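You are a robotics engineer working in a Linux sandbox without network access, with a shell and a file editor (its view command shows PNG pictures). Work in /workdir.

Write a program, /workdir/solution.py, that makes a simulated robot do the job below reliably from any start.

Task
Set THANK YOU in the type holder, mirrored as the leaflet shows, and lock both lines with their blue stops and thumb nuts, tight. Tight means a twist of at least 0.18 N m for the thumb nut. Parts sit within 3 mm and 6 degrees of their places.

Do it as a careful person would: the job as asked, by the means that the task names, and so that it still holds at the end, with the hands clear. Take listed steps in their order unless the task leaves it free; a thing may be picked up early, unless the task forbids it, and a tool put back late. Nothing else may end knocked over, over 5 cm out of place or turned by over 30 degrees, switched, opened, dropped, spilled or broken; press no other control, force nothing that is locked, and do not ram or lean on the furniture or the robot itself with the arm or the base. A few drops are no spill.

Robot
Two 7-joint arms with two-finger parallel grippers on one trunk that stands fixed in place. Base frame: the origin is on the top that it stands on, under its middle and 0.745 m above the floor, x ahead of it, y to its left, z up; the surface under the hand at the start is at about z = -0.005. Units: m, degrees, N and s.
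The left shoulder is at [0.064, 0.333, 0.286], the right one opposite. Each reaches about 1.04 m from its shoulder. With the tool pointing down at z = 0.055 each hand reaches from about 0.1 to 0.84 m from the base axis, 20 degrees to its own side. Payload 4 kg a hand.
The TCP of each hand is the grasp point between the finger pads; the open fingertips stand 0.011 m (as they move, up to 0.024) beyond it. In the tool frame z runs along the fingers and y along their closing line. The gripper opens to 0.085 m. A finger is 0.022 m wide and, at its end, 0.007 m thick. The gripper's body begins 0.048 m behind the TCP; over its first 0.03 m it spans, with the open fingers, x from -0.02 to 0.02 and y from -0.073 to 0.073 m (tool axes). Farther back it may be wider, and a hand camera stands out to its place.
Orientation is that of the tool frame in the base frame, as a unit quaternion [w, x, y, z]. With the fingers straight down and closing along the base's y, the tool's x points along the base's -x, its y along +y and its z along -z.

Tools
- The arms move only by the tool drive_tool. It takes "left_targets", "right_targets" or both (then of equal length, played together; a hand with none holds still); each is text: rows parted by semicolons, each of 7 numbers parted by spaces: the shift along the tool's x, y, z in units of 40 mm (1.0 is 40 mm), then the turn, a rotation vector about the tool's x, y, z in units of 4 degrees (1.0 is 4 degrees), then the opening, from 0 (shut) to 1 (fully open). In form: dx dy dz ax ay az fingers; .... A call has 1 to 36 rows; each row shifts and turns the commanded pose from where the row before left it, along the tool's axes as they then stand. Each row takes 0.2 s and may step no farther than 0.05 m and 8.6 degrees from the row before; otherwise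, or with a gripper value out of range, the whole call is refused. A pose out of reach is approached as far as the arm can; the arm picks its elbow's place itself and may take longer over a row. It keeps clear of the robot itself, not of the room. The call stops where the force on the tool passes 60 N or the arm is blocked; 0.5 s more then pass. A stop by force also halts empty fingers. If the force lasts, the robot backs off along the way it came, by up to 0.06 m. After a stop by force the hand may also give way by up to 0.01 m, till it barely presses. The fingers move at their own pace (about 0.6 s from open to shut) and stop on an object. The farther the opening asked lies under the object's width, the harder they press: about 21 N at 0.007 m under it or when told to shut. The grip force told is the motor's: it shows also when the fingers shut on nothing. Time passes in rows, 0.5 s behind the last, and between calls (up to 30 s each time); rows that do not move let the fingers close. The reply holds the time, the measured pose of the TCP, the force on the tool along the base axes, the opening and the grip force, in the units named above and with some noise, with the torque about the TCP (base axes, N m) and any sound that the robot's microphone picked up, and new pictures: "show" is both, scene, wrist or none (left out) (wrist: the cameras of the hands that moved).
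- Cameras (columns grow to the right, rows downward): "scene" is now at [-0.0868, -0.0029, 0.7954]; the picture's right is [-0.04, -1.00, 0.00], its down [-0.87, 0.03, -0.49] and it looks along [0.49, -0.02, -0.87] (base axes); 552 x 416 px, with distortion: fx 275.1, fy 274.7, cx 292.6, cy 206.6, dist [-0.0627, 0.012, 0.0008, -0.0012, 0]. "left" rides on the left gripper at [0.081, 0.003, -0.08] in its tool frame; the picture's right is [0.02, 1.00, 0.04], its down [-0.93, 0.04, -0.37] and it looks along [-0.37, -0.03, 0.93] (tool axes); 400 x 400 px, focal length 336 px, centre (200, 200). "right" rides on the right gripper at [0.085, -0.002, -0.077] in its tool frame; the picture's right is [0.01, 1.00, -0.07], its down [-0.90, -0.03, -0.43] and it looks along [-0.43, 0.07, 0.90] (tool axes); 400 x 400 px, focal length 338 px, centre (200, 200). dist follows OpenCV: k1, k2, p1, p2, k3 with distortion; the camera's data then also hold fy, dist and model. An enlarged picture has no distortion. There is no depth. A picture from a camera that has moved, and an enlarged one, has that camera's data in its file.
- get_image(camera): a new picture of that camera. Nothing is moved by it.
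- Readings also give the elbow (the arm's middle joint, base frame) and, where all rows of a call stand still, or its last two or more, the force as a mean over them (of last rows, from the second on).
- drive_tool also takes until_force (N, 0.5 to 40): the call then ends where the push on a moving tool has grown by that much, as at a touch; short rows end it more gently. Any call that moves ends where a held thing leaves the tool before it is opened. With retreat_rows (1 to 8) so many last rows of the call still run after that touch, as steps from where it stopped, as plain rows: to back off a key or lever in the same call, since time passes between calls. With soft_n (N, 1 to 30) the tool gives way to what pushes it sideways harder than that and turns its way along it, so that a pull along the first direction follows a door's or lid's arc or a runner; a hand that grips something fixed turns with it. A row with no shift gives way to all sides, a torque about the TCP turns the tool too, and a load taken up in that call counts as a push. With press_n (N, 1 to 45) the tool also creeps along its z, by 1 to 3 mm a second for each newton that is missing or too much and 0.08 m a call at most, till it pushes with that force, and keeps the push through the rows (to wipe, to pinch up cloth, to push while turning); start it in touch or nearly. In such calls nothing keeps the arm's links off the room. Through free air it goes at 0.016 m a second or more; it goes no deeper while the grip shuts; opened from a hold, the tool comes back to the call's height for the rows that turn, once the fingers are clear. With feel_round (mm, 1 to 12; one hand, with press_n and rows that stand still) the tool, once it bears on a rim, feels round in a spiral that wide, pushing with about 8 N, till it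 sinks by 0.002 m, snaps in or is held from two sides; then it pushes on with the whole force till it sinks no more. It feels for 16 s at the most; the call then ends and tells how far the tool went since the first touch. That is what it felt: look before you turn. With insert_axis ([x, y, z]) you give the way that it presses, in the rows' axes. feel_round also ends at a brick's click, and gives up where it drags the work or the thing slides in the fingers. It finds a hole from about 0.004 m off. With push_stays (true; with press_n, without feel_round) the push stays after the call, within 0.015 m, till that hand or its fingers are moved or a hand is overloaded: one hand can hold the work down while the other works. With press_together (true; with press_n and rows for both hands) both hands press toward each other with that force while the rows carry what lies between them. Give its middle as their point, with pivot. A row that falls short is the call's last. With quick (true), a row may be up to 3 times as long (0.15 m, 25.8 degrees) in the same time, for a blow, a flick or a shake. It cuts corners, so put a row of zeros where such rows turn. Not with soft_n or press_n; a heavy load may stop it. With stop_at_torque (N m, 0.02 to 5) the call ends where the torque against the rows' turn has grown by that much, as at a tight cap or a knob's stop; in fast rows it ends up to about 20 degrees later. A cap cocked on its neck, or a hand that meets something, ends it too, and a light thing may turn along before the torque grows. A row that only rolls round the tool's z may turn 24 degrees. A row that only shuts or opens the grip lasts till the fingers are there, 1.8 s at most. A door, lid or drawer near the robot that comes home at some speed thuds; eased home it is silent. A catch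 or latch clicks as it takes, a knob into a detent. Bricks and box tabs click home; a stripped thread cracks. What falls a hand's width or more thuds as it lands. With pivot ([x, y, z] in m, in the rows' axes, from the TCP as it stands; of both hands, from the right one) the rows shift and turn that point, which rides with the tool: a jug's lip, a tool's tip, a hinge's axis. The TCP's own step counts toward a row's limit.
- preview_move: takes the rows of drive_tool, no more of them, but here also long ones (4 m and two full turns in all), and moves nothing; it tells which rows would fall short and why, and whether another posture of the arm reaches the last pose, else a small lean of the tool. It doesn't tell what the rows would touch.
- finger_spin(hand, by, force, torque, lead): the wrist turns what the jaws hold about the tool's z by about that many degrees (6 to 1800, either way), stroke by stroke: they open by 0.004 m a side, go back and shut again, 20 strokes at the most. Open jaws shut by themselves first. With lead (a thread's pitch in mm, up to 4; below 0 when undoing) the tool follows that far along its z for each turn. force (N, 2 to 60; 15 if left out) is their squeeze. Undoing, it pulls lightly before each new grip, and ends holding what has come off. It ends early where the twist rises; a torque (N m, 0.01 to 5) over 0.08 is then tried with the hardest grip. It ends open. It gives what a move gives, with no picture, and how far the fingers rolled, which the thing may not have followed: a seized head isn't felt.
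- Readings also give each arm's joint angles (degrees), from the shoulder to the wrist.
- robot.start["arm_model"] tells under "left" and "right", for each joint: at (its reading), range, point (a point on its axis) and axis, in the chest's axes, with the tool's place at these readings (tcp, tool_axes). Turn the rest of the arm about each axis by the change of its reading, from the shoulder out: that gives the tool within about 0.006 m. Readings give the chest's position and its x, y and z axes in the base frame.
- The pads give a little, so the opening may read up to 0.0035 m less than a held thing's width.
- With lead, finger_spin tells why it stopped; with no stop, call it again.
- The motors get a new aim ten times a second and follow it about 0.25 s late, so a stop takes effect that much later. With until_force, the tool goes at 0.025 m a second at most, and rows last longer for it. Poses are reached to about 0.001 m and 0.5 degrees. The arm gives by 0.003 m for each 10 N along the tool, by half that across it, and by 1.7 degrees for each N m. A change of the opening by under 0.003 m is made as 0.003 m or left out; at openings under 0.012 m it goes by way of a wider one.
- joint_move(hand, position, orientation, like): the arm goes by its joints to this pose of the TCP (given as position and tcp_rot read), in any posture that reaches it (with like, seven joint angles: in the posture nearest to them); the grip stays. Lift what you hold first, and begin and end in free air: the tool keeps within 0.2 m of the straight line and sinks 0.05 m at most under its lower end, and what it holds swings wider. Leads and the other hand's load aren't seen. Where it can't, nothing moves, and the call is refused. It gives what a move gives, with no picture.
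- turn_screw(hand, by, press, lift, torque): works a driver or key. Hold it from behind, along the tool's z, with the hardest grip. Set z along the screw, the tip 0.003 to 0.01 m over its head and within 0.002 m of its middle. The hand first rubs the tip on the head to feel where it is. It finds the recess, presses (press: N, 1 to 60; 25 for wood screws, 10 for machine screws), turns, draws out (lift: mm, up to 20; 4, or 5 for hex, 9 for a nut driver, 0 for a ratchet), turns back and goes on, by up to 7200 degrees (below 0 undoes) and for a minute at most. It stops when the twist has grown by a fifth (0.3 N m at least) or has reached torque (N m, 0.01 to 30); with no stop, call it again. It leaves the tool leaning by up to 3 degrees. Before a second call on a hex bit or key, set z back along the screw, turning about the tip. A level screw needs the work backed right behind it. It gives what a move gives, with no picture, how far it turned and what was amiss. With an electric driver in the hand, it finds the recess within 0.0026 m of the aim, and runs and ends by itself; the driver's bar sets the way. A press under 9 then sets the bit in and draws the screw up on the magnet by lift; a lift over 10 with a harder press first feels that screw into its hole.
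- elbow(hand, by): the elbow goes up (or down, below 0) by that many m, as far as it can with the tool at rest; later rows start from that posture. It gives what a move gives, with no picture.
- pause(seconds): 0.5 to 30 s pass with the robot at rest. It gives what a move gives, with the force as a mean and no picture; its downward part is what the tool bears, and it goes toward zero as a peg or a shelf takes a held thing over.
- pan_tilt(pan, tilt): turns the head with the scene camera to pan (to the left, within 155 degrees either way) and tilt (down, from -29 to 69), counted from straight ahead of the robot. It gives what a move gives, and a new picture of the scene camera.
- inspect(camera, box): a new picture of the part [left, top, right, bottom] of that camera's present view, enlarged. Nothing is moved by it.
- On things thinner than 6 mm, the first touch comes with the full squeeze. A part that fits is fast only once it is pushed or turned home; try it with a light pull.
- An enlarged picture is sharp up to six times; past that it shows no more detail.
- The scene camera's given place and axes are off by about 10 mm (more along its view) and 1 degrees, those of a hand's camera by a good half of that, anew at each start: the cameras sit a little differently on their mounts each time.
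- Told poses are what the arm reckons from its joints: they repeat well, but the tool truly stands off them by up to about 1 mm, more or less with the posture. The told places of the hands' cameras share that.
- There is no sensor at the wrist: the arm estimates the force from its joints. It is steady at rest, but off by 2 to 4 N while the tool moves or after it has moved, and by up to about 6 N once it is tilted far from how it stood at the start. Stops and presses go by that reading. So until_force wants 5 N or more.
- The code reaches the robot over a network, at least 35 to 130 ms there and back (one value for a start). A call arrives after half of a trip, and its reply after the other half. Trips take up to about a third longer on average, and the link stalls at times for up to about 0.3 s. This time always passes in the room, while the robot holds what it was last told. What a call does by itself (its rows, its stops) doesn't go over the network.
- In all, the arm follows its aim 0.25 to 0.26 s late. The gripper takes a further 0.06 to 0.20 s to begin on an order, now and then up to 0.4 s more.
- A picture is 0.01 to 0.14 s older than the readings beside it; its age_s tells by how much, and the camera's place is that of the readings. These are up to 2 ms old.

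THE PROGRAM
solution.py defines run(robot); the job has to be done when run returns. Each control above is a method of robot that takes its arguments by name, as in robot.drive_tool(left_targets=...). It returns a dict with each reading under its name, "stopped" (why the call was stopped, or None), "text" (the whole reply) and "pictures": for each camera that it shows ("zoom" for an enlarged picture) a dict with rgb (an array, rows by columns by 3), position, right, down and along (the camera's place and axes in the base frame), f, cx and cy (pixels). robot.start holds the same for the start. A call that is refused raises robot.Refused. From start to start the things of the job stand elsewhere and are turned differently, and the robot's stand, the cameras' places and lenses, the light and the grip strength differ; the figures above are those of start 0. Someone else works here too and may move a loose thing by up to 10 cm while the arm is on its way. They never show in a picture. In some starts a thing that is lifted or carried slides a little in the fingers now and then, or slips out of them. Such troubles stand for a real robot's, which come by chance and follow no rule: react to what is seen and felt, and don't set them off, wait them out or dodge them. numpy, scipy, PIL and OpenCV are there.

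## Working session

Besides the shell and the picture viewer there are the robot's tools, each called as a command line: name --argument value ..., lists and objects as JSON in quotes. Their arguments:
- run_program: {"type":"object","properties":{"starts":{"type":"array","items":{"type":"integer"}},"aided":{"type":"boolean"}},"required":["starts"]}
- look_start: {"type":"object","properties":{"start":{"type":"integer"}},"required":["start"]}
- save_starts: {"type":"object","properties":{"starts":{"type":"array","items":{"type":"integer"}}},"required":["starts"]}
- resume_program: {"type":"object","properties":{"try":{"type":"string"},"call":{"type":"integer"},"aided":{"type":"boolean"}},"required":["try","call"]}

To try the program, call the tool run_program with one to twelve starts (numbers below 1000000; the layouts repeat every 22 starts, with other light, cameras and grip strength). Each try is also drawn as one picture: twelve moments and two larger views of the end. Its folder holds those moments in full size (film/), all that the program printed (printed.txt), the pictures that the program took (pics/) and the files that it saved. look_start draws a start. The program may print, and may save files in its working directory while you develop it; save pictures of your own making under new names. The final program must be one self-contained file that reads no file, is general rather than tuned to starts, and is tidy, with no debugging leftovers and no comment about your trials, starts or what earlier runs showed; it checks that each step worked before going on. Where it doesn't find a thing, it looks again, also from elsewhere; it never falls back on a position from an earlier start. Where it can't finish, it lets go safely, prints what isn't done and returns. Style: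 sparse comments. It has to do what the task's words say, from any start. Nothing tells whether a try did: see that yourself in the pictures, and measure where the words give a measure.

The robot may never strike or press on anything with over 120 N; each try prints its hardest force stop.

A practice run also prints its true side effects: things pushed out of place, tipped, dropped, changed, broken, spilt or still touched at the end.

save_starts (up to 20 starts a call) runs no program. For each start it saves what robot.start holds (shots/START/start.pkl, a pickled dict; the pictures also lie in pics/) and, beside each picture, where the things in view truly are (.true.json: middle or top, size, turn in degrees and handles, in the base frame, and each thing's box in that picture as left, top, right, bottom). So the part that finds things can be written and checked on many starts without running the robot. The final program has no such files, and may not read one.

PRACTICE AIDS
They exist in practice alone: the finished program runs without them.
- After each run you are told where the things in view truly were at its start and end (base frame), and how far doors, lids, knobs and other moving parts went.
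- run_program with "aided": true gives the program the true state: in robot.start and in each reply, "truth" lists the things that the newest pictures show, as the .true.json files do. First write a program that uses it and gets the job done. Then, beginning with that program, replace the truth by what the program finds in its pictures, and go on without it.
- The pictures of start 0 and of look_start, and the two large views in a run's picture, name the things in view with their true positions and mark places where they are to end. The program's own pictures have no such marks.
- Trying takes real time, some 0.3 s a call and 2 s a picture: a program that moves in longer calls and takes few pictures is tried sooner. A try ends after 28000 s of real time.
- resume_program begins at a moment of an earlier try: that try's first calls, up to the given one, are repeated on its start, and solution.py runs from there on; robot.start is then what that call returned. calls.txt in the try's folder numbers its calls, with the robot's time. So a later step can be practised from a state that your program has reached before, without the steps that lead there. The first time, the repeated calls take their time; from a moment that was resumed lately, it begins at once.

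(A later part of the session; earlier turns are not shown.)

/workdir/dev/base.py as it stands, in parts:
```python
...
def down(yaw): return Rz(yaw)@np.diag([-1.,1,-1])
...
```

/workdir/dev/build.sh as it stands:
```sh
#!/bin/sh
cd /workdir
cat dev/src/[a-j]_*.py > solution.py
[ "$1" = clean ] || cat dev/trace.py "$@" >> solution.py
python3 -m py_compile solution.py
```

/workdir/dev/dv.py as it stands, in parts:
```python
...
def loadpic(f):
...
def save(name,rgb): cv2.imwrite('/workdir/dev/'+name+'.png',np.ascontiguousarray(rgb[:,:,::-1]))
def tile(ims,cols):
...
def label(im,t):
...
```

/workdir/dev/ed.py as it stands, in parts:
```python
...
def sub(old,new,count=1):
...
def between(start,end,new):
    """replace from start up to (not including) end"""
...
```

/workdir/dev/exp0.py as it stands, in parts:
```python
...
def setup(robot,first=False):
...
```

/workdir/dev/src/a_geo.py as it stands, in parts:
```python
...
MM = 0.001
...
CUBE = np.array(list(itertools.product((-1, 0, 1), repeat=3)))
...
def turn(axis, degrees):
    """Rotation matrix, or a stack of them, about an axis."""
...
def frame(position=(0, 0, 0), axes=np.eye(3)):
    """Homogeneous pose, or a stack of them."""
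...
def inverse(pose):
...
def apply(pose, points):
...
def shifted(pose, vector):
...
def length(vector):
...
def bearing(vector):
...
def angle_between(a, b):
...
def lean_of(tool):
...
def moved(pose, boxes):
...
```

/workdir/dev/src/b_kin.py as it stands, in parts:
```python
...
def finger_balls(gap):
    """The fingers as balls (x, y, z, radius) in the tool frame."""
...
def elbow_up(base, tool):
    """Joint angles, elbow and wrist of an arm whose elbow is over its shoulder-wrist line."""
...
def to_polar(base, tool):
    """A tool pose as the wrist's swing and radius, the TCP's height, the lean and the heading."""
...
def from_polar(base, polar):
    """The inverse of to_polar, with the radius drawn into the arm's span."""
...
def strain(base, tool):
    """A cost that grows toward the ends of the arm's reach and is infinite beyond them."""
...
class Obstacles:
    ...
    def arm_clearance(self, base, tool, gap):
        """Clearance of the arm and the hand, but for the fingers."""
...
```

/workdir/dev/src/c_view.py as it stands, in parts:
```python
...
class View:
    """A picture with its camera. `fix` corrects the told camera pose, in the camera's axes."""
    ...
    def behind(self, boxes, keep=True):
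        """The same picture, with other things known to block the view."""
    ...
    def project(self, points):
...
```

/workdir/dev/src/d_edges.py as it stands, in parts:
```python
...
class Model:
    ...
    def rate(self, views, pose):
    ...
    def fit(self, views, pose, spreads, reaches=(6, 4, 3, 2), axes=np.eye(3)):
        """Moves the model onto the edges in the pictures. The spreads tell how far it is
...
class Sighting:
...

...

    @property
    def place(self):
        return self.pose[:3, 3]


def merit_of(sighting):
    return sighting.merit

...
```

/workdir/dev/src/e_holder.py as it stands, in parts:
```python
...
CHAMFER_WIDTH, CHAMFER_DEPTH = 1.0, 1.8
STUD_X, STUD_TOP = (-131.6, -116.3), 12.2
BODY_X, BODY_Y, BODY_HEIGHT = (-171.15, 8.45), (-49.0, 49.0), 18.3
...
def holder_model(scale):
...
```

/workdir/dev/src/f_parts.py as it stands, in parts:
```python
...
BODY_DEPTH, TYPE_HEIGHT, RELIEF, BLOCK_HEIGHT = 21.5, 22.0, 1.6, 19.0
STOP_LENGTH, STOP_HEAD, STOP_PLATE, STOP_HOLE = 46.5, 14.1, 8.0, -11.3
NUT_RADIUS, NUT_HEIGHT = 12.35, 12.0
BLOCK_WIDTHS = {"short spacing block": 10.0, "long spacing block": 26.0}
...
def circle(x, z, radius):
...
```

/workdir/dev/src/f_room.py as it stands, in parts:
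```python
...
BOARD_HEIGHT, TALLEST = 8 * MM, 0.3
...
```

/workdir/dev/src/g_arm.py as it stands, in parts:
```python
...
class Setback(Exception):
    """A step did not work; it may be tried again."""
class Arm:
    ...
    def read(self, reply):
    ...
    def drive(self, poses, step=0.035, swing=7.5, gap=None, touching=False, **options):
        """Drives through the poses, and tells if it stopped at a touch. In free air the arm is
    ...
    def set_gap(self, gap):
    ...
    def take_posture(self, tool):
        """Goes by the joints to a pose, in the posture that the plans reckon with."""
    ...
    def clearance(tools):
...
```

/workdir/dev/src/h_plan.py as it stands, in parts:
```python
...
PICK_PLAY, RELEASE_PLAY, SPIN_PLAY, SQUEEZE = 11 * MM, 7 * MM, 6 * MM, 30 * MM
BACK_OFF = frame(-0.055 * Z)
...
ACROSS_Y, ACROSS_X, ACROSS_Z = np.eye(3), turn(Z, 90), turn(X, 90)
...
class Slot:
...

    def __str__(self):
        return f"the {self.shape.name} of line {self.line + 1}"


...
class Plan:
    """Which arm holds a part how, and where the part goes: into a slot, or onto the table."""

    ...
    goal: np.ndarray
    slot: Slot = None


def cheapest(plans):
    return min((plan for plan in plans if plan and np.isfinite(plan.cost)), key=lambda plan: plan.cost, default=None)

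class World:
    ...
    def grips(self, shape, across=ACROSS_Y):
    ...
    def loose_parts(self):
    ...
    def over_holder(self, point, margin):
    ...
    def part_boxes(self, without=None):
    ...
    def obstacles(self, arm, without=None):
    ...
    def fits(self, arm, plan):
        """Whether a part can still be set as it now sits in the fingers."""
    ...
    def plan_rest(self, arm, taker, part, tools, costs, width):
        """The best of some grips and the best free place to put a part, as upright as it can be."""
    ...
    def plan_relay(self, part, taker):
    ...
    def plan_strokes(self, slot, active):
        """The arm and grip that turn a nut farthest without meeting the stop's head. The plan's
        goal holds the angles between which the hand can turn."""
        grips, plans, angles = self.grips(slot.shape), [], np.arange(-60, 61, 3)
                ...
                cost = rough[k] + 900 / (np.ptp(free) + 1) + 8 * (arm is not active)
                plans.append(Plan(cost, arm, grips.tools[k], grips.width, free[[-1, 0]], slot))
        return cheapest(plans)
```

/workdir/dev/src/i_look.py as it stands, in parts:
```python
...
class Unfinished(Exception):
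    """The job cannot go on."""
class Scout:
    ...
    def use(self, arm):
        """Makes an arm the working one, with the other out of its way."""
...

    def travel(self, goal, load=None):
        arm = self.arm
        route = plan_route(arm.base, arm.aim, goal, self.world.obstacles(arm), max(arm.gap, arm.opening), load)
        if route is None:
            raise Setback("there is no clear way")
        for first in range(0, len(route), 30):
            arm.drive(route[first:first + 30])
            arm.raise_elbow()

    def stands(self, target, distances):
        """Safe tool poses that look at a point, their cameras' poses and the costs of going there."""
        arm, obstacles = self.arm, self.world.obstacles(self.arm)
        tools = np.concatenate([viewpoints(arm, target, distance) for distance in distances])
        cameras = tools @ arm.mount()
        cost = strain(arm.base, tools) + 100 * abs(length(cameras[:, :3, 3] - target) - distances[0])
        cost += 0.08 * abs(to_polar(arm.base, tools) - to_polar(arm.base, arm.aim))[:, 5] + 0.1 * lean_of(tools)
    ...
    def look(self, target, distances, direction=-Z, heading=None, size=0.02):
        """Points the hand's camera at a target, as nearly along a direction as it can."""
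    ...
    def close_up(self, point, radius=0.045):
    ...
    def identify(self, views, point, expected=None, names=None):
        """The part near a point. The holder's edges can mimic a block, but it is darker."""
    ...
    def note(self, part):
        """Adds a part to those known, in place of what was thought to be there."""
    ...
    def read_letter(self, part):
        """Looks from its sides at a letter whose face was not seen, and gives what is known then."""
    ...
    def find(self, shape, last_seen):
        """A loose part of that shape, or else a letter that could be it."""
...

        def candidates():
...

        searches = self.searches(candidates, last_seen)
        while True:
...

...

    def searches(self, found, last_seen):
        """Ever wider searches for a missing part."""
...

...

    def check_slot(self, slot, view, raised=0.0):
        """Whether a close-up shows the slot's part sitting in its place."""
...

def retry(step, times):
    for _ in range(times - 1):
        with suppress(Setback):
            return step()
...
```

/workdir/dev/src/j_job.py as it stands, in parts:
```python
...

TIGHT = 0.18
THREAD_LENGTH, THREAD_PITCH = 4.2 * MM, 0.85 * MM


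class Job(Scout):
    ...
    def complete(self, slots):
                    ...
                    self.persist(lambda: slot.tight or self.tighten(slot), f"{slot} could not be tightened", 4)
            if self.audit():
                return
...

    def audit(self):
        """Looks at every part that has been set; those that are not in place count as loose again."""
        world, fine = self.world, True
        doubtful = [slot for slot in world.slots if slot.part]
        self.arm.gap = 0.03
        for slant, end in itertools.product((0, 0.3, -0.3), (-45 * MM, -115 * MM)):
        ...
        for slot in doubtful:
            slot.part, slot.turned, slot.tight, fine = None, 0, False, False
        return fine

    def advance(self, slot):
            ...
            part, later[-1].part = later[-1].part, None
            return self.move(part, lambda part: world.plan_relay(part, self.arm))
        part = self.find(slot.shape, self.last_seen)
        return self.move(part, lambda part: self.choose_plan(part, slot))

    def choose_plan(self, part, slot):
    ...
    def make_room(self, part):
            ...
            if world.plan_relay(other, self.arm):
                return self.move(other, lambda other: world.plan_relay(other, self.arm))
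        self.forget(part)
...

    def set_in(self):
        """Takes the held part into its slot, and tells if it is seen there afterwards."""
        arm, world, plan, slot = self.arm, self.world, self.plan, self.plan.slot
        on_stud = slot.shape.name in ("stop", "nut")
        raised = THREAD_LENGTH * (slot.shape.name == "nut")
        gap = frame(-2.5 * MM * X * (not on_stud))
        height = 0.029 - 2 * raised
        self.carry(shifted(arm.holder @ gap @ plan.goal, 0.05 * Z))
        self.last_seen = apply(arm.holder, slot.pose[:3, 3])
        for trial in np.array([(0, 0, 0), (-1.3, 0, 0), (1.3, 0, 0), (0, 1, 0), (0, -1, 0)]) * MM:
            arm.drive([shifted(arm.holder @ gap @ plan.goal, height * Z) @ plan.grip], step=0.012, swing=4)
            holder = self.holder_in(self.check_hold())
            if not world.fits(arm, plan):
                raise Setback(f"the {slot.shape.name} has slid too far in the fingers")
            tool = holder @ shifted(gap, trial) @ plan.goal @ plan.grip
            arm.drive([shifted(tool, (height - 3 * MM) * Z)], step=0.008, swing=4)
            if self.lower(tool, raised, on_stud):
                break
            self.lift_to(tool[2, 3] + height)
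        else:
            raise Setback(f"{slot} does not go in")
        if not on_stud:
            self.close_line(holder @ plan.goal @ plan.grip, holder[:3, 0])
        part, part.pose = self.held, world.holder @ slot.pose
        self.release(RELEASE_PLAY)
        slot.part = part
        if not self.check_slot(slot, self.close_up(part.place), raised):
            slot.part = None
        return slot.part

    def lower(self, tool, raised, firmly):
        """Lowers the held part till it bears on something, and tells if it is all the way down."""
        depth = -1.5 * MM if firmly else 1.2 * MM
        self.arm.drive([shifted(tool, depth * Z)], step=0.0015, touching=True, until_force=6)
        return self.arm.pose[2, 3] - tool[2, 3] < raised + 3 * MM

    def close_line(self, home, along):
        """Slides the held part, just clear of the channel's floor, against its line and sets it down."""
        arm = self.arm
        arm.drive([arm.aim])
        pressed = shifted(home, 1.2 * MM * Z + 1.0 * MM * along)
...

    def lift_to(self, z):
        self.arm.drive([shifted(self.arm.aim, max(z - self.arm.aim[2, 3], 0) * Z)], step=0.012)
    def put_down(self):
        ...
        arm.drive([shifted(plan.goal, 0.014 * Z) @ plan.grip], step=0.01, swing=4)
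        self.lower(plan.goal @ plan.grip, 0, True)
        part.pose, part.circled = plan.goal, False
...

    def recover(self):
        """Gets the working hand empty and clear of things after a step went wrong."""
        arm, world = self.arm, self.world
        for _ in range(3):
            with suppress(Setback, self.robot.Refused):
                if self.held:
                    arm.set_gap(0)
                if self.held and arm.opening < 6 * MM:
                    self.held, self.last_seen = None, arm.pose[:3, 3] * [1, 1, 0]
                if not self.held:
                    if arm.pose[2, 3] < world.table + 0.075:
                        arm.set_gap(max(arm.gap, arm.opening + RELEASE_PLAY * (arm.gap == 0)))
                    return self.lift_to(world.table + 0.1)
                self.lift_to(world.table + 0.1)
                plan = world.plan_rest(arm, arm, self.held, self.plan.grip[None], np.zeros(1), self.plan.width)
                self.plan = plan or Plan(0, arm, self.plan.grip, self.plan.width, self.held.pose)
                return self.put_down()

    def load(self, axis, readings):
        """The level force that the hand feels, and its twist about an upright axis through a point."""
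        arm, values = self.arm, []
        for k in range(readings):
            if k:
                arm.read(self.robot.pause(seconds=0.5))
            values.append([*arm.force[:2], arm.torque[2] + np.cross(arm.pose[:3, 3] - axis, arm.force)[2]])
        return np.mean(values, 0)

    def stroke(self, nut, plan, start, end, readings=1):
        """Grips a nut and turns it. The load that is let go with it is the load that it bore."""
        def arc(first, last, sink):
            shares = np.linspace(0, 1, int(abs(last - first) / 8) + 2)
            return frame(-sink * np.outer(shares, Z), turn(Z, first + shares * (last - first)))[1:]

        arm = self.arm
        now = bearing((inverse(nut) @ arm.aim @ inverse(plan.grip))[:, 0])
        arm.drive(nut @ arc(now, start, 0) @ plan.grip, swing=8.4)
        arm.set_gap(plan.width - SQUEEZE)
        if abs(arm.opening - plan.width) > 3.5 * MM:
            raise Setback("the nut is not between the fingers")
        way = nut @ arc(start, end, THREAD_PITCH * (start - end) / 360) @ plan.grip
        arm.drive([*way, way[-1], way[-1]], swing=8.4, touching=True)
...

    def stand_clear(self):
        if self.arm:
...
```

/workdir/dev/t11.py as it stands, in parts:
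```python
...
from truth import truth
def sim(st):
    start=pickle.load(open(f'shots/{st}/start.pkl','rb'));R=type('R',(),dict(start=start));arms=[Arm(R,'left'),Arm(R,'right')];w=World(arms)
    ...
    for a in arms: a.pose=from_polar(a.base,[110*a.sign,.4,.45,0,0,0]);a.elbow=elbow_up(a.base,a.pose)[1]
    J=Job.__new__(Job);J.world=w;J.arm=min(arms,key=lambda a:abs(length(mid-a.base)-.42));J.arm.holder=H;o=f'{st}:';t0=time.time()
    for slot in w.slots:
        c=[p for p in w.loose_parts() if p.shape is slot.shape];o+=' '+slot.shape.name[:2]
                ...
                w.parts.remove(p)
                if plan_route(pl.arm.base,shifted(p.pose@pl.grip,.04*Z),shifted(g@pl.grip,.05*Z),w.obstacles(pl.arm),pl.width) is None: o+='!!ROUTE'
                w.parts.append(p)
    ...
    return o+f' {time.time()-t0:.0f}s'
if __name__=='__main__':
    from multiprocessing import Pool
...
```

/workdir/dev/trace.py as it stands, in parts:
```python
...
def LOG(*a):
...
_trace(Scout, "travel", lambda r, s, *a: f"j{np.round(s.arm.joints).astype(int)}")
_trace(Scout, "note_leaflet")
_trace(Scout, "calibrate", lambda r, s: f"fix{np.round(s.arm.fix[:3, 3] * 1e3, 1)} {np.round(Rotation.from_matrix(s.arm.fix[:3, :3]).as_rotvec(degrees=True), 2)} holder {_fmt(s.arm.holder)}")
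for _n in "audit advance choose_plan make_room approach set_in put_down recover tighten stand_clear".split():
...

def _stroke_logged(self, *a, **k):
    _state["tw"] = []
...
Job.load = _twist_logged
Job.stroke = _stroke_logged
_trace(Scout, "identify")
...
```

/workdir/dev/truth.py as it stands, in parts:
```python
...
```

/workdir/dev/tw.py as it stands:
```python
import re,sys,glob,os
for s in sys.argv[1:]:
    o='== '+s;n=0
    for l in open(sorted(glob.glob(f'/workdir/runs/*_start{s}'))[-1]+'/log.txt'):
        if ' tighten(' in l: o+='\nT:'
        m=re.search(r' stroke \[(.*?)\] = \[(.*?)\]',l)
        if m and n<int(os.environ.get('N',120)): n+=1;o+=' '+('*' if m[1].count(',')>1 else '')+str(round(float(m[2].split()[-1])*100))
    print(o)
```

```bash
cd /workdir && cat > dev/e.py <<'E'
from ed import *
sub("(-131.6, -116.3)","(-131.3, -115.9)")
sub("8.0, -11.3","8.0, -11.0")
sub('''TIGHT = 0.18
THREAD_LENGTH, THREAD_PITCH = 4.2 * MM, 0.85 * MM
''','''TWIST = 0.24  # N m: the 0.18 that counts as tight, and a margin for the arm's reading
TRIALS = np.array([(0, 0, 0), (-1.2, 0, 0), (1.2, 0, 0), (0, 1, 0), (0, -1, 0), (-2.3, 0, 0), (2.3, 0, 0)]) * MM
''')
sub("NUT_RADIUS, NUT_HEIGHT = 12.35, 12.0","NUT_RADIUS, NUT_HEIGHT, THREAD_TURNS, THREAD_PITCH = 12.35, 12.0, 5, 1.0")
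sub('''    def __str__(self):
        return f"the {self.shape.name} of''','''    @property
    def raised(self):
        """How far a nut still stands over its seat."""
        return max(THREAD_TURNS - self.turned / 360, 0) * THREAD_PITCH * MM * (self.shape.name == "nut")

    def __str__(self):
        return f"the {self.shape.name} of''')
between("    def check_slot(","\n\ndef retry",'''    def check_slot(self, slot, view):
        """Whether a close-up shows the slot's part sitting in its place."""
        world = self.world
        place = shifted(self.holder_in(view.behind(world.part_boxes())) @ slot.pose, slot.raised * Z)
        starts = [shifted(place, shift * MM * place[:3, 0]) for shift in (0, -1.2, 1.2)]
        views = [view.behind(world.part_boxes(slot.part))]
        found = max((slot.shape.fit(views, start, [2, 2, 0.1, 0.2, 0.2, 4]) for start in starts), key=merit_of)
        askew = angle_between(found.pose, place) * (slot.shape.name != "nut")
        stopped = any(other.part and other.line == slot.line and other.shape.name == "stop" for other in world.slots)
        leeway = 2.7 * MM if stopped else 1.9 * MM
        return found.share > 0.55 and length(found.place - place[:3, 3]) < leeway and askew < 4.5
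''')
sub("if self.audit():","if self.audit(slots):")
sub('''    def audit(self):
        """Looks at every part that has been set; those that are not in place count as loose again."""
        world, fine = self.world, True
        doubtful = [slot for slot in world.slots if slot.part]
''','''    def audit(self, slots):
        """Looks at parts that have been set; those that are not in place count as loose again."""
        world = self.world
        doubtful = [slot for slot in slots if slot.part and not slot.tight]
''')
sub('''            slot.part, slot.turned, slot.tight, fine = None, 0, False, False
        return fine
''','''            slot.part, slot.turned = None, 0
        return all(slot.part for slot in slots)
''')
sub('''            return self.move(part, lambda part: world.plan_relay(part, self.arm))
        part = self.find(slot.shape, self.last_seen)
        return self.move(part, lambda part: self.choose_plan(part, slot))
''','''            return self.put_aside(part)
        part = self.find(slot.shape, self.last_seen)
        for other in world.loose_parts():
            if other is not part and world.over_holder(other.place, 0):
                return self.put_aside(other)
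        return self.move(part, lambda part: self.choose_plan(part, slot))

    def put_aside(self, part):
        return self.move(part, lambda part: self.world.plan_relay(part, self.arm))
''')
sub("return self.move(other, lambda other: world.plan_relay(other, self.arm))","return self.put_aside(other)")
between("    def set_in(self):","    def lift_to(",'''    def set_in(self):
        """Takes the held part into its slot, and tells if it is seen there afterwards."""
        arm, world, plan, slot = self.arm, self.world, self.plan, self.plan.slot
        on_stud = slot.shape.name in ("stop", "nut")
        gap = frame(-2.5 * MM * X * (not on_stud))
        height = 0.021 if slot.raised else 0.029
        self.carry(shifted(arm.holder @ gap @ plan.goal, 0.05 * Z))
        self.last_seen = apply(arm.holder, slot.pose[:3, 3])
        for trial in TRIALS:
            arm.drive([shifted(arm.holder @ gap @ plan.goal, height * Z) @ plan.grip], step=0.012, swing=4)
            holder = self.holder_in(self.check_hold())
            if not world.fits(arm, plan):
                raise Setback(f"the {slot.shape.name} has slid too far in the fingers")
            tool = holder @ shifted(gap, trial) @ plan.goal @ plan.grip
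            arm.drive([shifted(tool, (height - 3 * MM) * Z)], step=0.008, swing=4)
            if self.lower(tool, on_stud) < 1.3 * slot.raised + 3 * MM:
                break
            self.lift_to(tool[2, 3] + height)
        else:
            raise Setback(f"{slot} does not go in")
        if not on_stud:
            self.close_line(holder @ plan.goal @ plan.grip, holder[:3, 0])
        part, part.pose = self.held, world.holder @ slot.pose
        self.release(RELEASE_PLAY)
        slot.part = part
        return self.check_slot(slot, self.close_up(part.place)) or self.audit([slot])

    def lower(self, tool, firmly):
        """Lowers the held part till it bears on something, and gives the height that it falls short by."""
        depth = -1.5 * MM if firmly else 1.2 * MM
        self.arm.drive([shifted(tool, depth * Z)], step=0.0015, touching=True, until_force=6)
        return self.arm.pose[2, 3] - tool[2, 3]

    def close_line(self, home, along):
        """Slides the held part, just clear of the channel's floor, against its line and sets it down."""
        arm = self.arm
        arm.drive([arm.aim])
        arm.drive([shifted(home, 1.2 * MM * Z + 1.8 * MM * along)] * 3, step=0.001, touching=True)
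        reached = np.clip((arm.pose - home)[:3, 3] @ along - 0.2 * MM, -2 * MM, 2 * MM)
        arm.drive([shifted(home, reached * along - 0.3 * MM * Z)], step=0.001, touching=True)

''')
sub("self.lower(plan.goal @ plan.grip, 0, True)","self.lower(plan.goal @ plan.grip, True)")
between("    def recover(self):","    def stand_clear(",'''    def recover(self):
        """Gets the working hand empty and clear of things after a step went wrong."""
        arm, world = self.arm, self.world
        for attempt in range(5):
            with suppress(Setback, self.robot.Refused):
                if self.held:
                    arm.set_gap(0)
                    if arm.opening > 6 * MM and attempt < 3:
                        self.lift_to(world.table + 0.1)
                        plan = world.plan_rest(arm, arm, self.held, self.plan.grip[None], np.zeros(1), self.plan.width)
                        self.plan = plan or Plan(0, arm, self.plan.grip, self.plan.width, self.held.pose)
                        return self.put_down()
                    if arm.opening > 6 * MM:
                        below = shifted(arm.aim, (world.table + 0.02 - arm.aim[2, 3]) * Z)
                        arm.drive([below], step=0.004, touching=True, until_force=6)
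                    self.held, self.last_seen = None, arm.pose[:3, 3] * [1, 1, 0]
                if arm.pose[2, 3] < world.table + 0.075:
                    arm.set_gap(max(arm.gap, arm.opening + RELEASE_PLAY * (arm.gap == 0)))
                return self.lift_to(world.table + 0.1)

    def stroke(self, plan, swing, **options):
        """Goes back with open fingers, grips the nut and turns it on. Tells if the twist stopped it."""
        def arc(last, sink):
            shares = np.linspace(0, 1, int(abs(last - angle()) / 8) + 2)[1:]
            turns = turn(Z, angle() + shares * (last - angle()))
            return plan.goal @ frame(-sink * np.outer(shares, Z), turns) @ plan.grip

        def angle():
            return bearing((inverse(plan.goal) @ arm.aim @ inverse(plan.grip))[:, 0])

        arm, (start, end) = self.arm, plan.sweep
        arm.drive(arc(start, 0), swing=8.4)
        idle = arm.force
        arm.set_gap(0)
        if abs(arm.opening - plan.width) > 3.5 * MM:
            raise Setback("the nut is not between the fingers")
        push = arm.force - idle
        stalled = arm.drive(arc(end, THREAD_PITCH * MM * (start - end) / 360), swing=swing, touching=True, **options)
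        plan.slot.turned += start - angle()
        push += arm.force
        arm.set_gap(plan.width + SPIN_PLAY)
        # The nut pushes the gripping hand toward its true axis.
        plan.goal = shifted(plan.goal, np.clip(push - arm.force, -8, 8) * [1, 1, 0] * 0.035 * MM)
        return stalled

    def tighten(self, slot):
        """Runs a nut down, till it stops three strokes in a row, and wrings it as far as the fingers can."""
        plan = self.world.plan_strokes(slot, self.arm)
        if not plan:
            raise Unfinished(f"no hand can turn {slot}")
        self.use(plan.arm)
        arm, stalls = self.arm, 0
        arm.gap = plan.width + SPIN_PLAY
        self.travel(arm.holder @ slot.pose @ plan.grip @ frame(-0.03 * Z))
        plan.goal = self.holder_in(self.close_up(slot.part.place).behind(self.world.part_boxes())) @ slot.pose
        self.reach_in(plan.goal @ plan.grip)
        while slot.raised:
            self.stroke(plan, 8.4)
        for _ in range(int(360 * THREAD_TURNS / np.ptp(plan.sweep))):
            stalls = stalls + 1 if self.stroke(plan, 4.2, stop_at_torque=TWIST) else 0
            if stalls == 3:
                for _ in range(3):
                    self.stroke(plan, 4.2)
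                slot.tight = True
                break
        arm.drive([arm.aim @ BACK_OFF], step=0.012)
        return slot.tight

''')
sub('''    slot: Slot = None


def cheapest''','''    slot: Slot = None
    sweep: np.ndarray = None


def cheapest''')
sub('''without meeting the stop's head. The plan's
        goal holds the angles between which the hand can turn."""''','''without meeting the stop's head."""''')
sub("grips.width, free[[-1, 0]], slot))","grips.width, nut, slot, free[[-1, 0]]))")
sub('''    def travel(self, goal, load=None):
        arm = self.arm
        route''','''    def travel(self, goal, load=None):
        """Goes through free air to a pose. A shoulder that has wound itself round is first
        turned back, where the upper arm stands upright."""
        arm = self.arm
        if abs(arm.joints[2]) > 90:
            swing = arm.sign * np.clip(arm.sign * to_polar(arm.base, arm.aim)[0], -30, 110)
            upright = from_polar(arm.base, [swing, 0.31, TALLEST + 0.15, 0, 0, 0])
            with suppress(Setback, self.robot.Refused):
                self.follow_route(upright, load)
                arm.take_posture(upright)
        self.follow_route(goal, load)

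    def follow_route(self, goal, load):
        arm = self.arm
        route''')
between("        searches = self.searches(candidates, last_seen)","    def searches(",'''        def enough():
            return len(candidates()) >= sum(slot.shape is shape and not slot.part for slot in world.slots)

        searches = self.searches(enough, last_seen)
        near = world.holder[:3, 3] if last_seen is None else last_seen
        while enough() or any(searches) or candidates():
            part = min(candidates(), key=lambda part: (
                part.circled, round(abs(part.shape.half[0] - shape.half[0]) / MM), length(part.place - near)))
            if part.legible or part.circled:
                return part
            self.read_letter(part)
        raise Unfinished(f"no {shape.name} was found")

    def search_holder(self, found, near):
        """Looks for parts lying on the holder. Its own edges mimic them, but not from two sides."""
        world = self.world
        points = apply(world.holder, np.outer([-20, -60, -100, -140], X * MM) + 8 * MM * Z)
        for point in sorted(points, key=lambda point: length(point - near)):
            views = [self.close_up(point, 0.06).behind(world.part_boxes()) for slant in (-0.3, 0.3)
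                     if not found() and self.look(point, [0.22, 0.26], world.holder[:3, :3] @ [slant / 2, slant, -1])]
            for spot in point + CUBE[1::3] * [0.013, 0.026, 0] @ world.holder[:3, :3].T:
                part = views and not found() and self.identify(views, spot)
                if part and part.shape.rate(views, part.pose).share > 0.5:
                    self.note(part)
        return found()

''')
E
python3 dev/e.py && python3 - <<'E'
s=open('/workdir/dev/trace.py').read()
i=s.index("def _stroke_logged");j=s.index("Job.stroke = _stroke_logged")
s=s[:i]+'''def _stroke_logged(self, plan, swing, **k):
    t0 = plan.slot.turned
    r = _stroke(self, plan, swing, **k)
    extra = ""
    if "truth" in self.robot.start and not plan.slot.raised:
        t = [t for t in self.robot.get_image(camera=self.arm.side)["truth"] if "nut" in t["name"] and length(np.array(t["centre"]) - plan.goal[:3, 3]) < 0.02]
        extra = f"yaw{t[0]['yaw']:.0f}" if t else "yaw?"
    LOG("stroke", ("S" if r else "s") if k else "p", f"d{plan.slot.turned - t0:.0f} z{self.arm.pose[2, 3] * 1e3:.1f} c{np.round(plan.goal[:3, 3] * 1e3, 1)}", extra)
    return r


'''+s[j:]
s=s.replace('''_trace(Scout, "note_leaflet")''','''_trace(Scout, "note_leaflet")
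_trace(Arm, "take_posture", lambda r, s, *a: f"j{np.round(s.joints).astype(int)}")''')
open('/workdir/dev/trace.py','w').write(s)
open('/workdir/dev/tw.py','w').write('''import re,sys,glob,os
for s in sys.argv[1:]:
    o='== '+s
    for l in open(sorted(glob.glob(f'/workdir/runs/*_start{s}'))[-1]+'/log.txt'):
        if ' tighten(' in l: o+=' T:'
        m=re.search(r' stroke (\\w) .*?(?:yaw(\\S+))?$',l)
        if m: o+=m[1]+(m[2]+' ' if m[2] else '')
    print(re.sub('p{5,}',lambda m:f'{len(m[0])}p',o))
''')
E
dev/build.sh; cat dev/t11.log
```

```text
4: shr(20,20) lor(20,20) Tr H~r(30,60)r Ar Nr Kr Yr Or Ur(10,10) str str(10,10) nu~r(30,30)r(10,10)[l0 78] nur(20,20)[l0 84] 80s
5: shr lor(20,20) Tr Hr A~r(30,30)r(10,10) Nr(10,10) Kr(20,20) Yr(10,10) Or(10,10) Ur(20,20) st~r(20,20)r(10,10) st~r(20,20)r(20,20) nur(10,10)[l0 84] nul[l0 84] 72s
6: sh!!UNREACH lo~rr(20,20)!!ROUTE T!!UNREACH Hr(60,60)!!ROUTE Al(40,40) Nl(30,30) K~l(10,10)~ll(30,30) Yr(20,20)!!ROUTE O~lr(10,10)!!ROUTE U~r(60,30)~r~r(30,60)r(10,10)!!ROUTE st!!UNREACH str(10,10)!!ROUTE nur!!ROUTE[r10 78] nur[r0 54] 81s
7: shr(20,20) lor(20,20) Tr Hr Ar Nr Kr Yr Or(20,20) Ur(10,10) str(10,10) st~ll(10,10) nul(10,10)!!ROUTE[l0 84] nu?[l0 84] 42s
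8: shl lol Tl Hl(10,10) Al Nl Kl Yl Ol Ul stl stl nul[l0 78] nul[l0 78] 98s
9: shr lor(10,10) Tr Hr Ar Nr Kr Y!!NONE Or Ur str(20,20) str nur(10,10)[r0 84] nur(20,20)[r0 84] 67s
10: shl(10,10) lol Tl Hl Al Nl Kl Yl Ol Ul stl st~rl nul[l0 78] nul[l0 78] 77s
11: sh~r(40,40)!!ROUTEr lor(20,20) Tr Hr(10,10) Ar(10,10) Nl(10,10) Kr(10,10) Yr(10,10) Or(10,10) Ur(20,20) st~r(40,40)r(20,20) st!!NONE nul[l0 84] nur(20,20)[r30 84] 48s
12: shr lor Tr Hr Ar N~r(30,30)r Kr Yr Or Ur str str(30,30) nur(10,10)[r0 84] nur[r10 84] 61s
13: shr lor(10,10) Tr Hr A~r(10,10)r Nr Kr Yr Or Ur st~r(30,30)r str(10,10) nur[r0 84] nur(30,30)[r10 72] 65s
14: shl lol Tl Hl Al Nl Kl Yl Ol Ul stl stl nul[l0 84] nul[l0 84] 97s
15: shr lor Tr Hr Ar Nr(10,10) K? Yr Or Ur str st~l(10,10)!!ROUTEr nur(20,20)[r0 78] nu?[r0 78] 31s
16: sh~r(30,30)r lor Tr Hr Ar(20,20) Nr Kr Y~r(30,30)r Or Ur(10,10) st~r(40,40)r st~r(30,30)r(10,10) nur(10,10)[l0 78] nur(20,20)[l0 78] 64s
17: shr lo~r(30,30)r T~r(30,30)r Hr(10,10) Ar Nr Kr Yr(10,10) Or Ur stl(10,10) st~r(40,40)!!ROUTEr(10,10) nur(10,10)[r10 78] nur(10,10)[r10 75] 62s
18: shr lor(10,10) T~r(20,20)r Hr Ar Nr(20,20) Kr Yr Or Ur str(20,20) st~rr(10,10) nur[r10 90] nur(10,10)[r10 75] 90s
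19: shr(20,20) lor T? Hr Ar(10,10) Nr Kr Y? Or Ur st~r(20,20)r stl(10,10) nur[r0 78] nul!!ROUTE[l0 90] 76s
20: sh~ll lol Tl Hl Al Nl Kl Yl Ol Ul(10,10) stl stl nul(20,20)[l0 78] nul[l0 78] 94s
21: shl lol Tl Hl Al Nl Kl Yl Ol Ul stl stl(10,10) nul[l0 84] nul[l0 84] 116s
```

```bash
cd /workdir && python3 - <<'E'
s=open('dev/t11.py').read()
a=s.index("def sim(st):");b=s.index("    for slot in w.slots:")
s=s[:a]+s[a:b].replace("def sim(st):","def setup(st):").replace(";o=f'{st}:';t0=time.time()","")+"    return J,w,H\ndef sim(st):\n    J,w,H=setup(st);o=f'{st}:';t0=time.time()\n"+s[b:]
s=s.replace("is None: o+='!!ROUTE'","is None: o+='!!ROUTE'+str([np.round(to_polar(pl.arm.base,q)*[1,100,100,1,1,1]).astype(int).tolist() for q in (p.pose@pl.grip,g@pl.grip)]).replace(' ','')")
open('dev/t11.py','w').write(s)
E
cat > dev/a.py <<'E'
exec(open('/workdir/dev/t11.py').read().split("if __name__")[0])
ims=[]
for st in (0,6,7,9,11,15,17,19):
    J,w,H=setup(st);im=np.full((400,400,3),255,np.uint8);P=lambda p:(int(200-p[1]*250),int(270-p[0]*250))
    for pose,half in w.leaflet+moved(H,w.holder_model.boxes):
        cv2.polylines(im,[cv2.convexHull(np.array([P(q) for q in apply(pose,half*CUBE)]))],True,(0,0,0))
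    for a in w.arms: cv2.circle(im,P(a.base),12,(255,0,0),-1)
    cv2.circle(im,P((0,0)),12,(128,128,128),-1)
    for p in w.parts: cv2.putText(im,p.shape.name[:2],(P(p.place)[0]-4,P(p.place)[1]+4),0,.35,(0,0,255))
    ims.append(label(im,st));im[-1]=0
save('a',tile(ims,4))
E
python3 dev/a.py; OMP_NUM_THREADS=1 python3 dev/t11.py 0 6 7 11 15 17 19 | grep -o '^[0-9]*:\|[^ ]*!![^ ]*' | tr '\n' ' '
```

```text
0: st!!NONE 6: sh!!UNREACH T!!UNREACH Hr(60,60)!!ROUTE[[79,68,2,33,-50,34],[77,33,3,20,-57,19]] U~r(60,30)~r~r(30,60)r(10,10)!!ROUTE[[73,42,3,5,8,147],[79,53,4,3,-10,17]] str(10,10)!!ROUTE[[84,52,3,10,-1,82],[78,51,4,3,-10,18]] 7: 11: sh~r(40,40)!!ROUTE[[141,28,2,-6,40,8],[-48,59,2,1,40,-2]]r st!!NONE 15: 17: st~r(40,40)!!ROUTE[[-117,27,2,13,38,-18],[47,60,2,5,40,-7]]r(10,10) 19: 
```

View /workdir/dev/a.png

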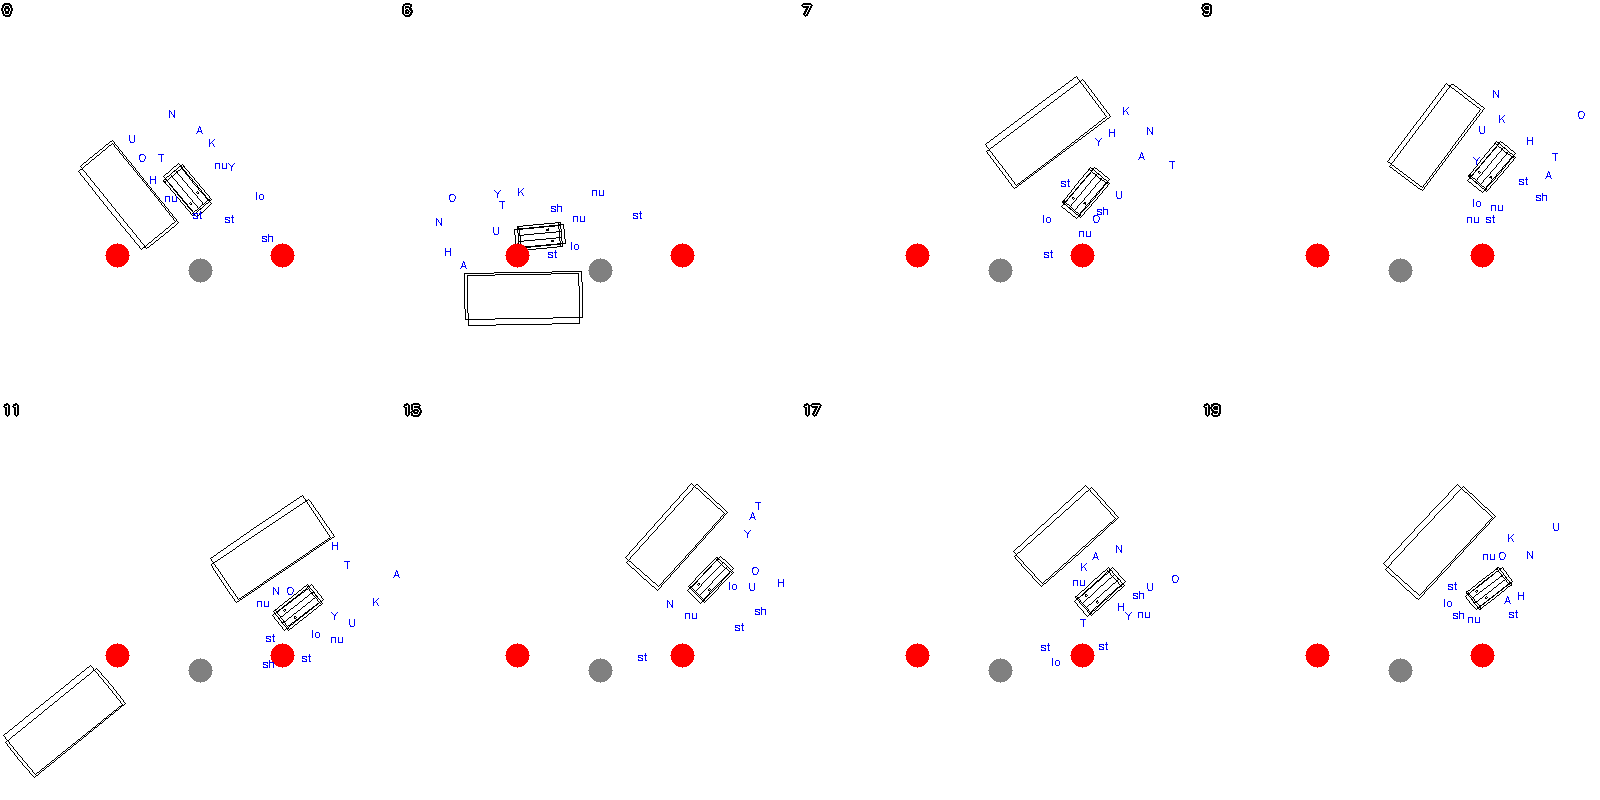

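```bash
cd /workdir && cat > dev/a.py <<'E'
exec(open('/workdir/dev/dv.py').read())
ims=[]
for st,p in ((6,(.14,.25,0)),(28,(.14,.25,0)),(11,(.1,-.36,0)),(9,(.42,-.33,0))):
    v=View(loadpic(glob.glob(f'shots/{st}/pics/*scene.png')[0]));u,w=v.project(np.array(p)).astype(int)
    im=np.pad(v.rgb,((80,80),(80,80),(0,0)))[w+15:w+145,u+15:u+145]
    ims.append(label(cv2.resize(im,None,fx=3,fy=3,interpolation=cv2.INTER_CUBIC),st))
save('a',tile(ims,4))
E
python3 dev/a.py; ls -d runs/*_start6; ls runs/009_start6/pics | head -40 | tr '\n' ' '
```

```text
runs/009_start6
000_left.json 000_left.png 000_right.json 000_right.png 000_scene.json 000_scene.png 010_right.json 010_right.png 012_right.json 012_right.png 014_right.json 014_right.png 018_right.json 018_right.png 020_right.json 020_right.png 022_zoom.json 022_zoom.png 023_zoom.json 023_zoom.png 024_zoom.json 024_zoom.png 025_zoom.json 025_zoom.png 026_zoom.json 026_zoom.png 027_zoom.json 027_zoom.png 028_zoom.json 028_zoom.png 030_right.json 030_right.png 031_zoom.json 031_zoom.png 032_zoom.json 032_zoom.png 033_zoom.json 033_zoom.png 034_zoom.json 034_zoom.png 
```

View /workdir/dev/a.png

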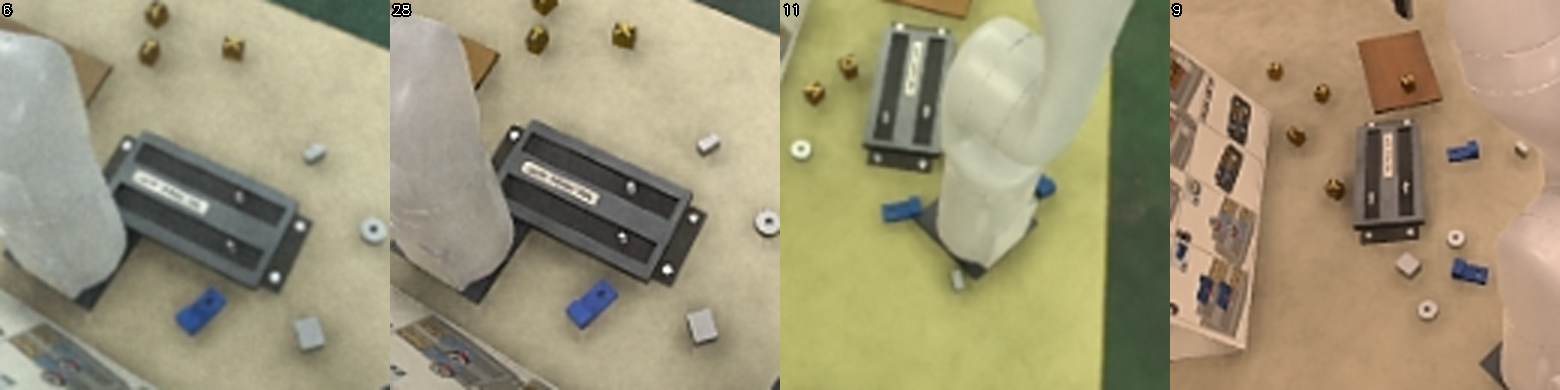

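```bash
cd /workdir && cat > dev/a.py <<'E'
exec(open('/workdir/dev/t11.py').read().split("if __name__")[0])
for st in (11,33,55,77,17,39,61,83,7,29,16,38):
    print(st,[(t['name'][:9],np.round(np.array(t['centre'][:2])*1e3).astype(int).tolist(),t['yaw'],t['tilt']) for t in truth(st) if length(np.array(t['centre'][:2])-[.064,-.333])<.1])
J,w,H=setup(11);arm=w.arms[1]
p=min((p for p in w.parts if p.shape.name=='stop'),key=lambda p:p.place[1])
obs=w.obstacles(arm,p)
for name,ac in (('y',ACROSS_Y),('x',ACROSS_X)):
    g=w.grips(p.shape,ac);T=p.pose@g.tools;ok=lean_of(T)<63;T=T[ok];gap=g.width+PICK_PLAY
    f=obs.clearance(T,finger_balls(gap));h=obs.arm_clearance(arm.base,T,gap);s=strain(arm.base,T);P=to_polar(arm.base,T);j=elbow_up(arm.base,T)[0]
    key=np.round(T[:,:3,0],2);u,inv=np.unique(key,axis=0,return_inverse=True)
    for k in range(len(u)):
        m=np.flatnonzero(inv.ravel()==k);b=m[np.argmax(np.minimum(f[m]*3,h[m]))]
        if h[b]>-.005: print(name,np.round(P[b]*[1,100,100,1,1,1]),f'f{f[b]*1e3:.1f} h{h[b]*1e3:.0f} s{s[b]:.0f} j4 {j[b,3]:.0f} j6 {j[b,5]:.0f}')
E
python3 dev/a.py
```

```text
11 [('end stop', [132, -278], -125.0, 0), ('end stop', [52, -423], 165.0, 0), ('short spa', [26, -264], 59.0, 0)]
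33 [('end stop', [132, -278], -125.0, 0), ('end stop', [52, -423], 165.0, 0), ('short spa', [26, -264], 59.0, 0)]
55 [('end stop', [132, -278], -125.0, 0), ('end stop', [52, -423], 165.0, 0), ('short spa', [26, -264], 59.0, 0)]
77 [('end stop', [132, -278], -125.0, 0), ('end stop', [52, -423], 165.0, 0), ('short spa', [26, -264], 59.0, 0)]
17 []
39 [('end stop', [100, -411], -135.0, 0)]
61 []
83 []
7 [('thumb nut', [150, -328], -164.0, 0)]
29 [('thumb nut', [150, -328], -164.0, 0)]
16 [('end stop', [24, -246], -121.0, 0)]
38 [('end stop', [24, -246], -121.0, 0)]
y [ -49.   16.    2.  -11.   17. -146.] f0.2 h-0 sinf j4 160 j6 -12
y [-167.   19.    2.   14.   26.  -28.] f4.0 h-3 sinf j4 154 j6 17
y [ -42.   20.    2.  -14.   27. -153.] f0.5 h1 sinf j4 153 j6 17
y [-172.   24.    2.   16.   37.  -23.] f1.5 h2 sinf j4 146 j6 27
y [ -38.   24.    2.  -15.   37. -157.] f1.2 h4 sinf j4 145 j6 27
y [-175.   27.    3.   17.   47.  -20.] f8.4 h-4 sinf j4 139 j6 37
y [ -34.   28.    2.  -17.   47. -161.] f0.4 h8 sinf j4 137 j6 38
y [ -31.   33.    1.  -17.   58. -164.] f-3.1 h13 sinf j4 126 j6 52
y [-177.   30.    2.   18.   57.  162.] f2.6 h8 sinf j4 130 j6 48
y [-175.   27.    2.   17.   47.  160.] f1.5 h5 sinf j4 138 j6 37
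y [-38.  24.   2. -15.  37.  23.] f1.2 h4 sinf j4 145 j6 27
y [-172.   24.    2.   16.   37.  157.] f1.5 h2 sinf j4 146 j6 27
y [-42.  20.   2. -14.  27.  27.] f0.5 h1 sinf j4 153 j6 17
y [-167.   19.    2.   14.   26.  152.] f4.0 h-3 sinf j4 154 j6 17
y [-49.  16.   2. -11.  17.  34.] f0.2 h-0 sinf j4 160 j6 -12
x [-96.  11.   2.  -0.  -0.  -9.] f1.8 h4 sinf j4 174 j6 -47
x [-99.  14.   2.   1.  10.  -6.] f2.7 h19 sinf j4 163 j6 -12
x [-100.   20.    2.    2.   20.   -5.] f1.5 h34 sinf j4 153 j6 9
x [-101.   25.    2.    2.   30.   -4.] f0.6 h31 s8 j4 143 j6 25
x [-102.   30.    2.    2.   40.   -3.] f-0.6 h8 s0 j4 134 j6 38
x [-103.   38.    1.    3.   60.  178.] f-2.4 h12 sinf j4 117 j6 61
x [-102.   35.    1.    2.   50.  177.] f-1.4 h19 sinf j4 125 j6 50
x [-102.   30.    2.    2.   40.  177.] f-0.6 h20 sinf j4 134 j6 38
x [-101.   26.    2.    2.   30.  176.] f-0.6 h-2 sinf j4 142 j6 26
```

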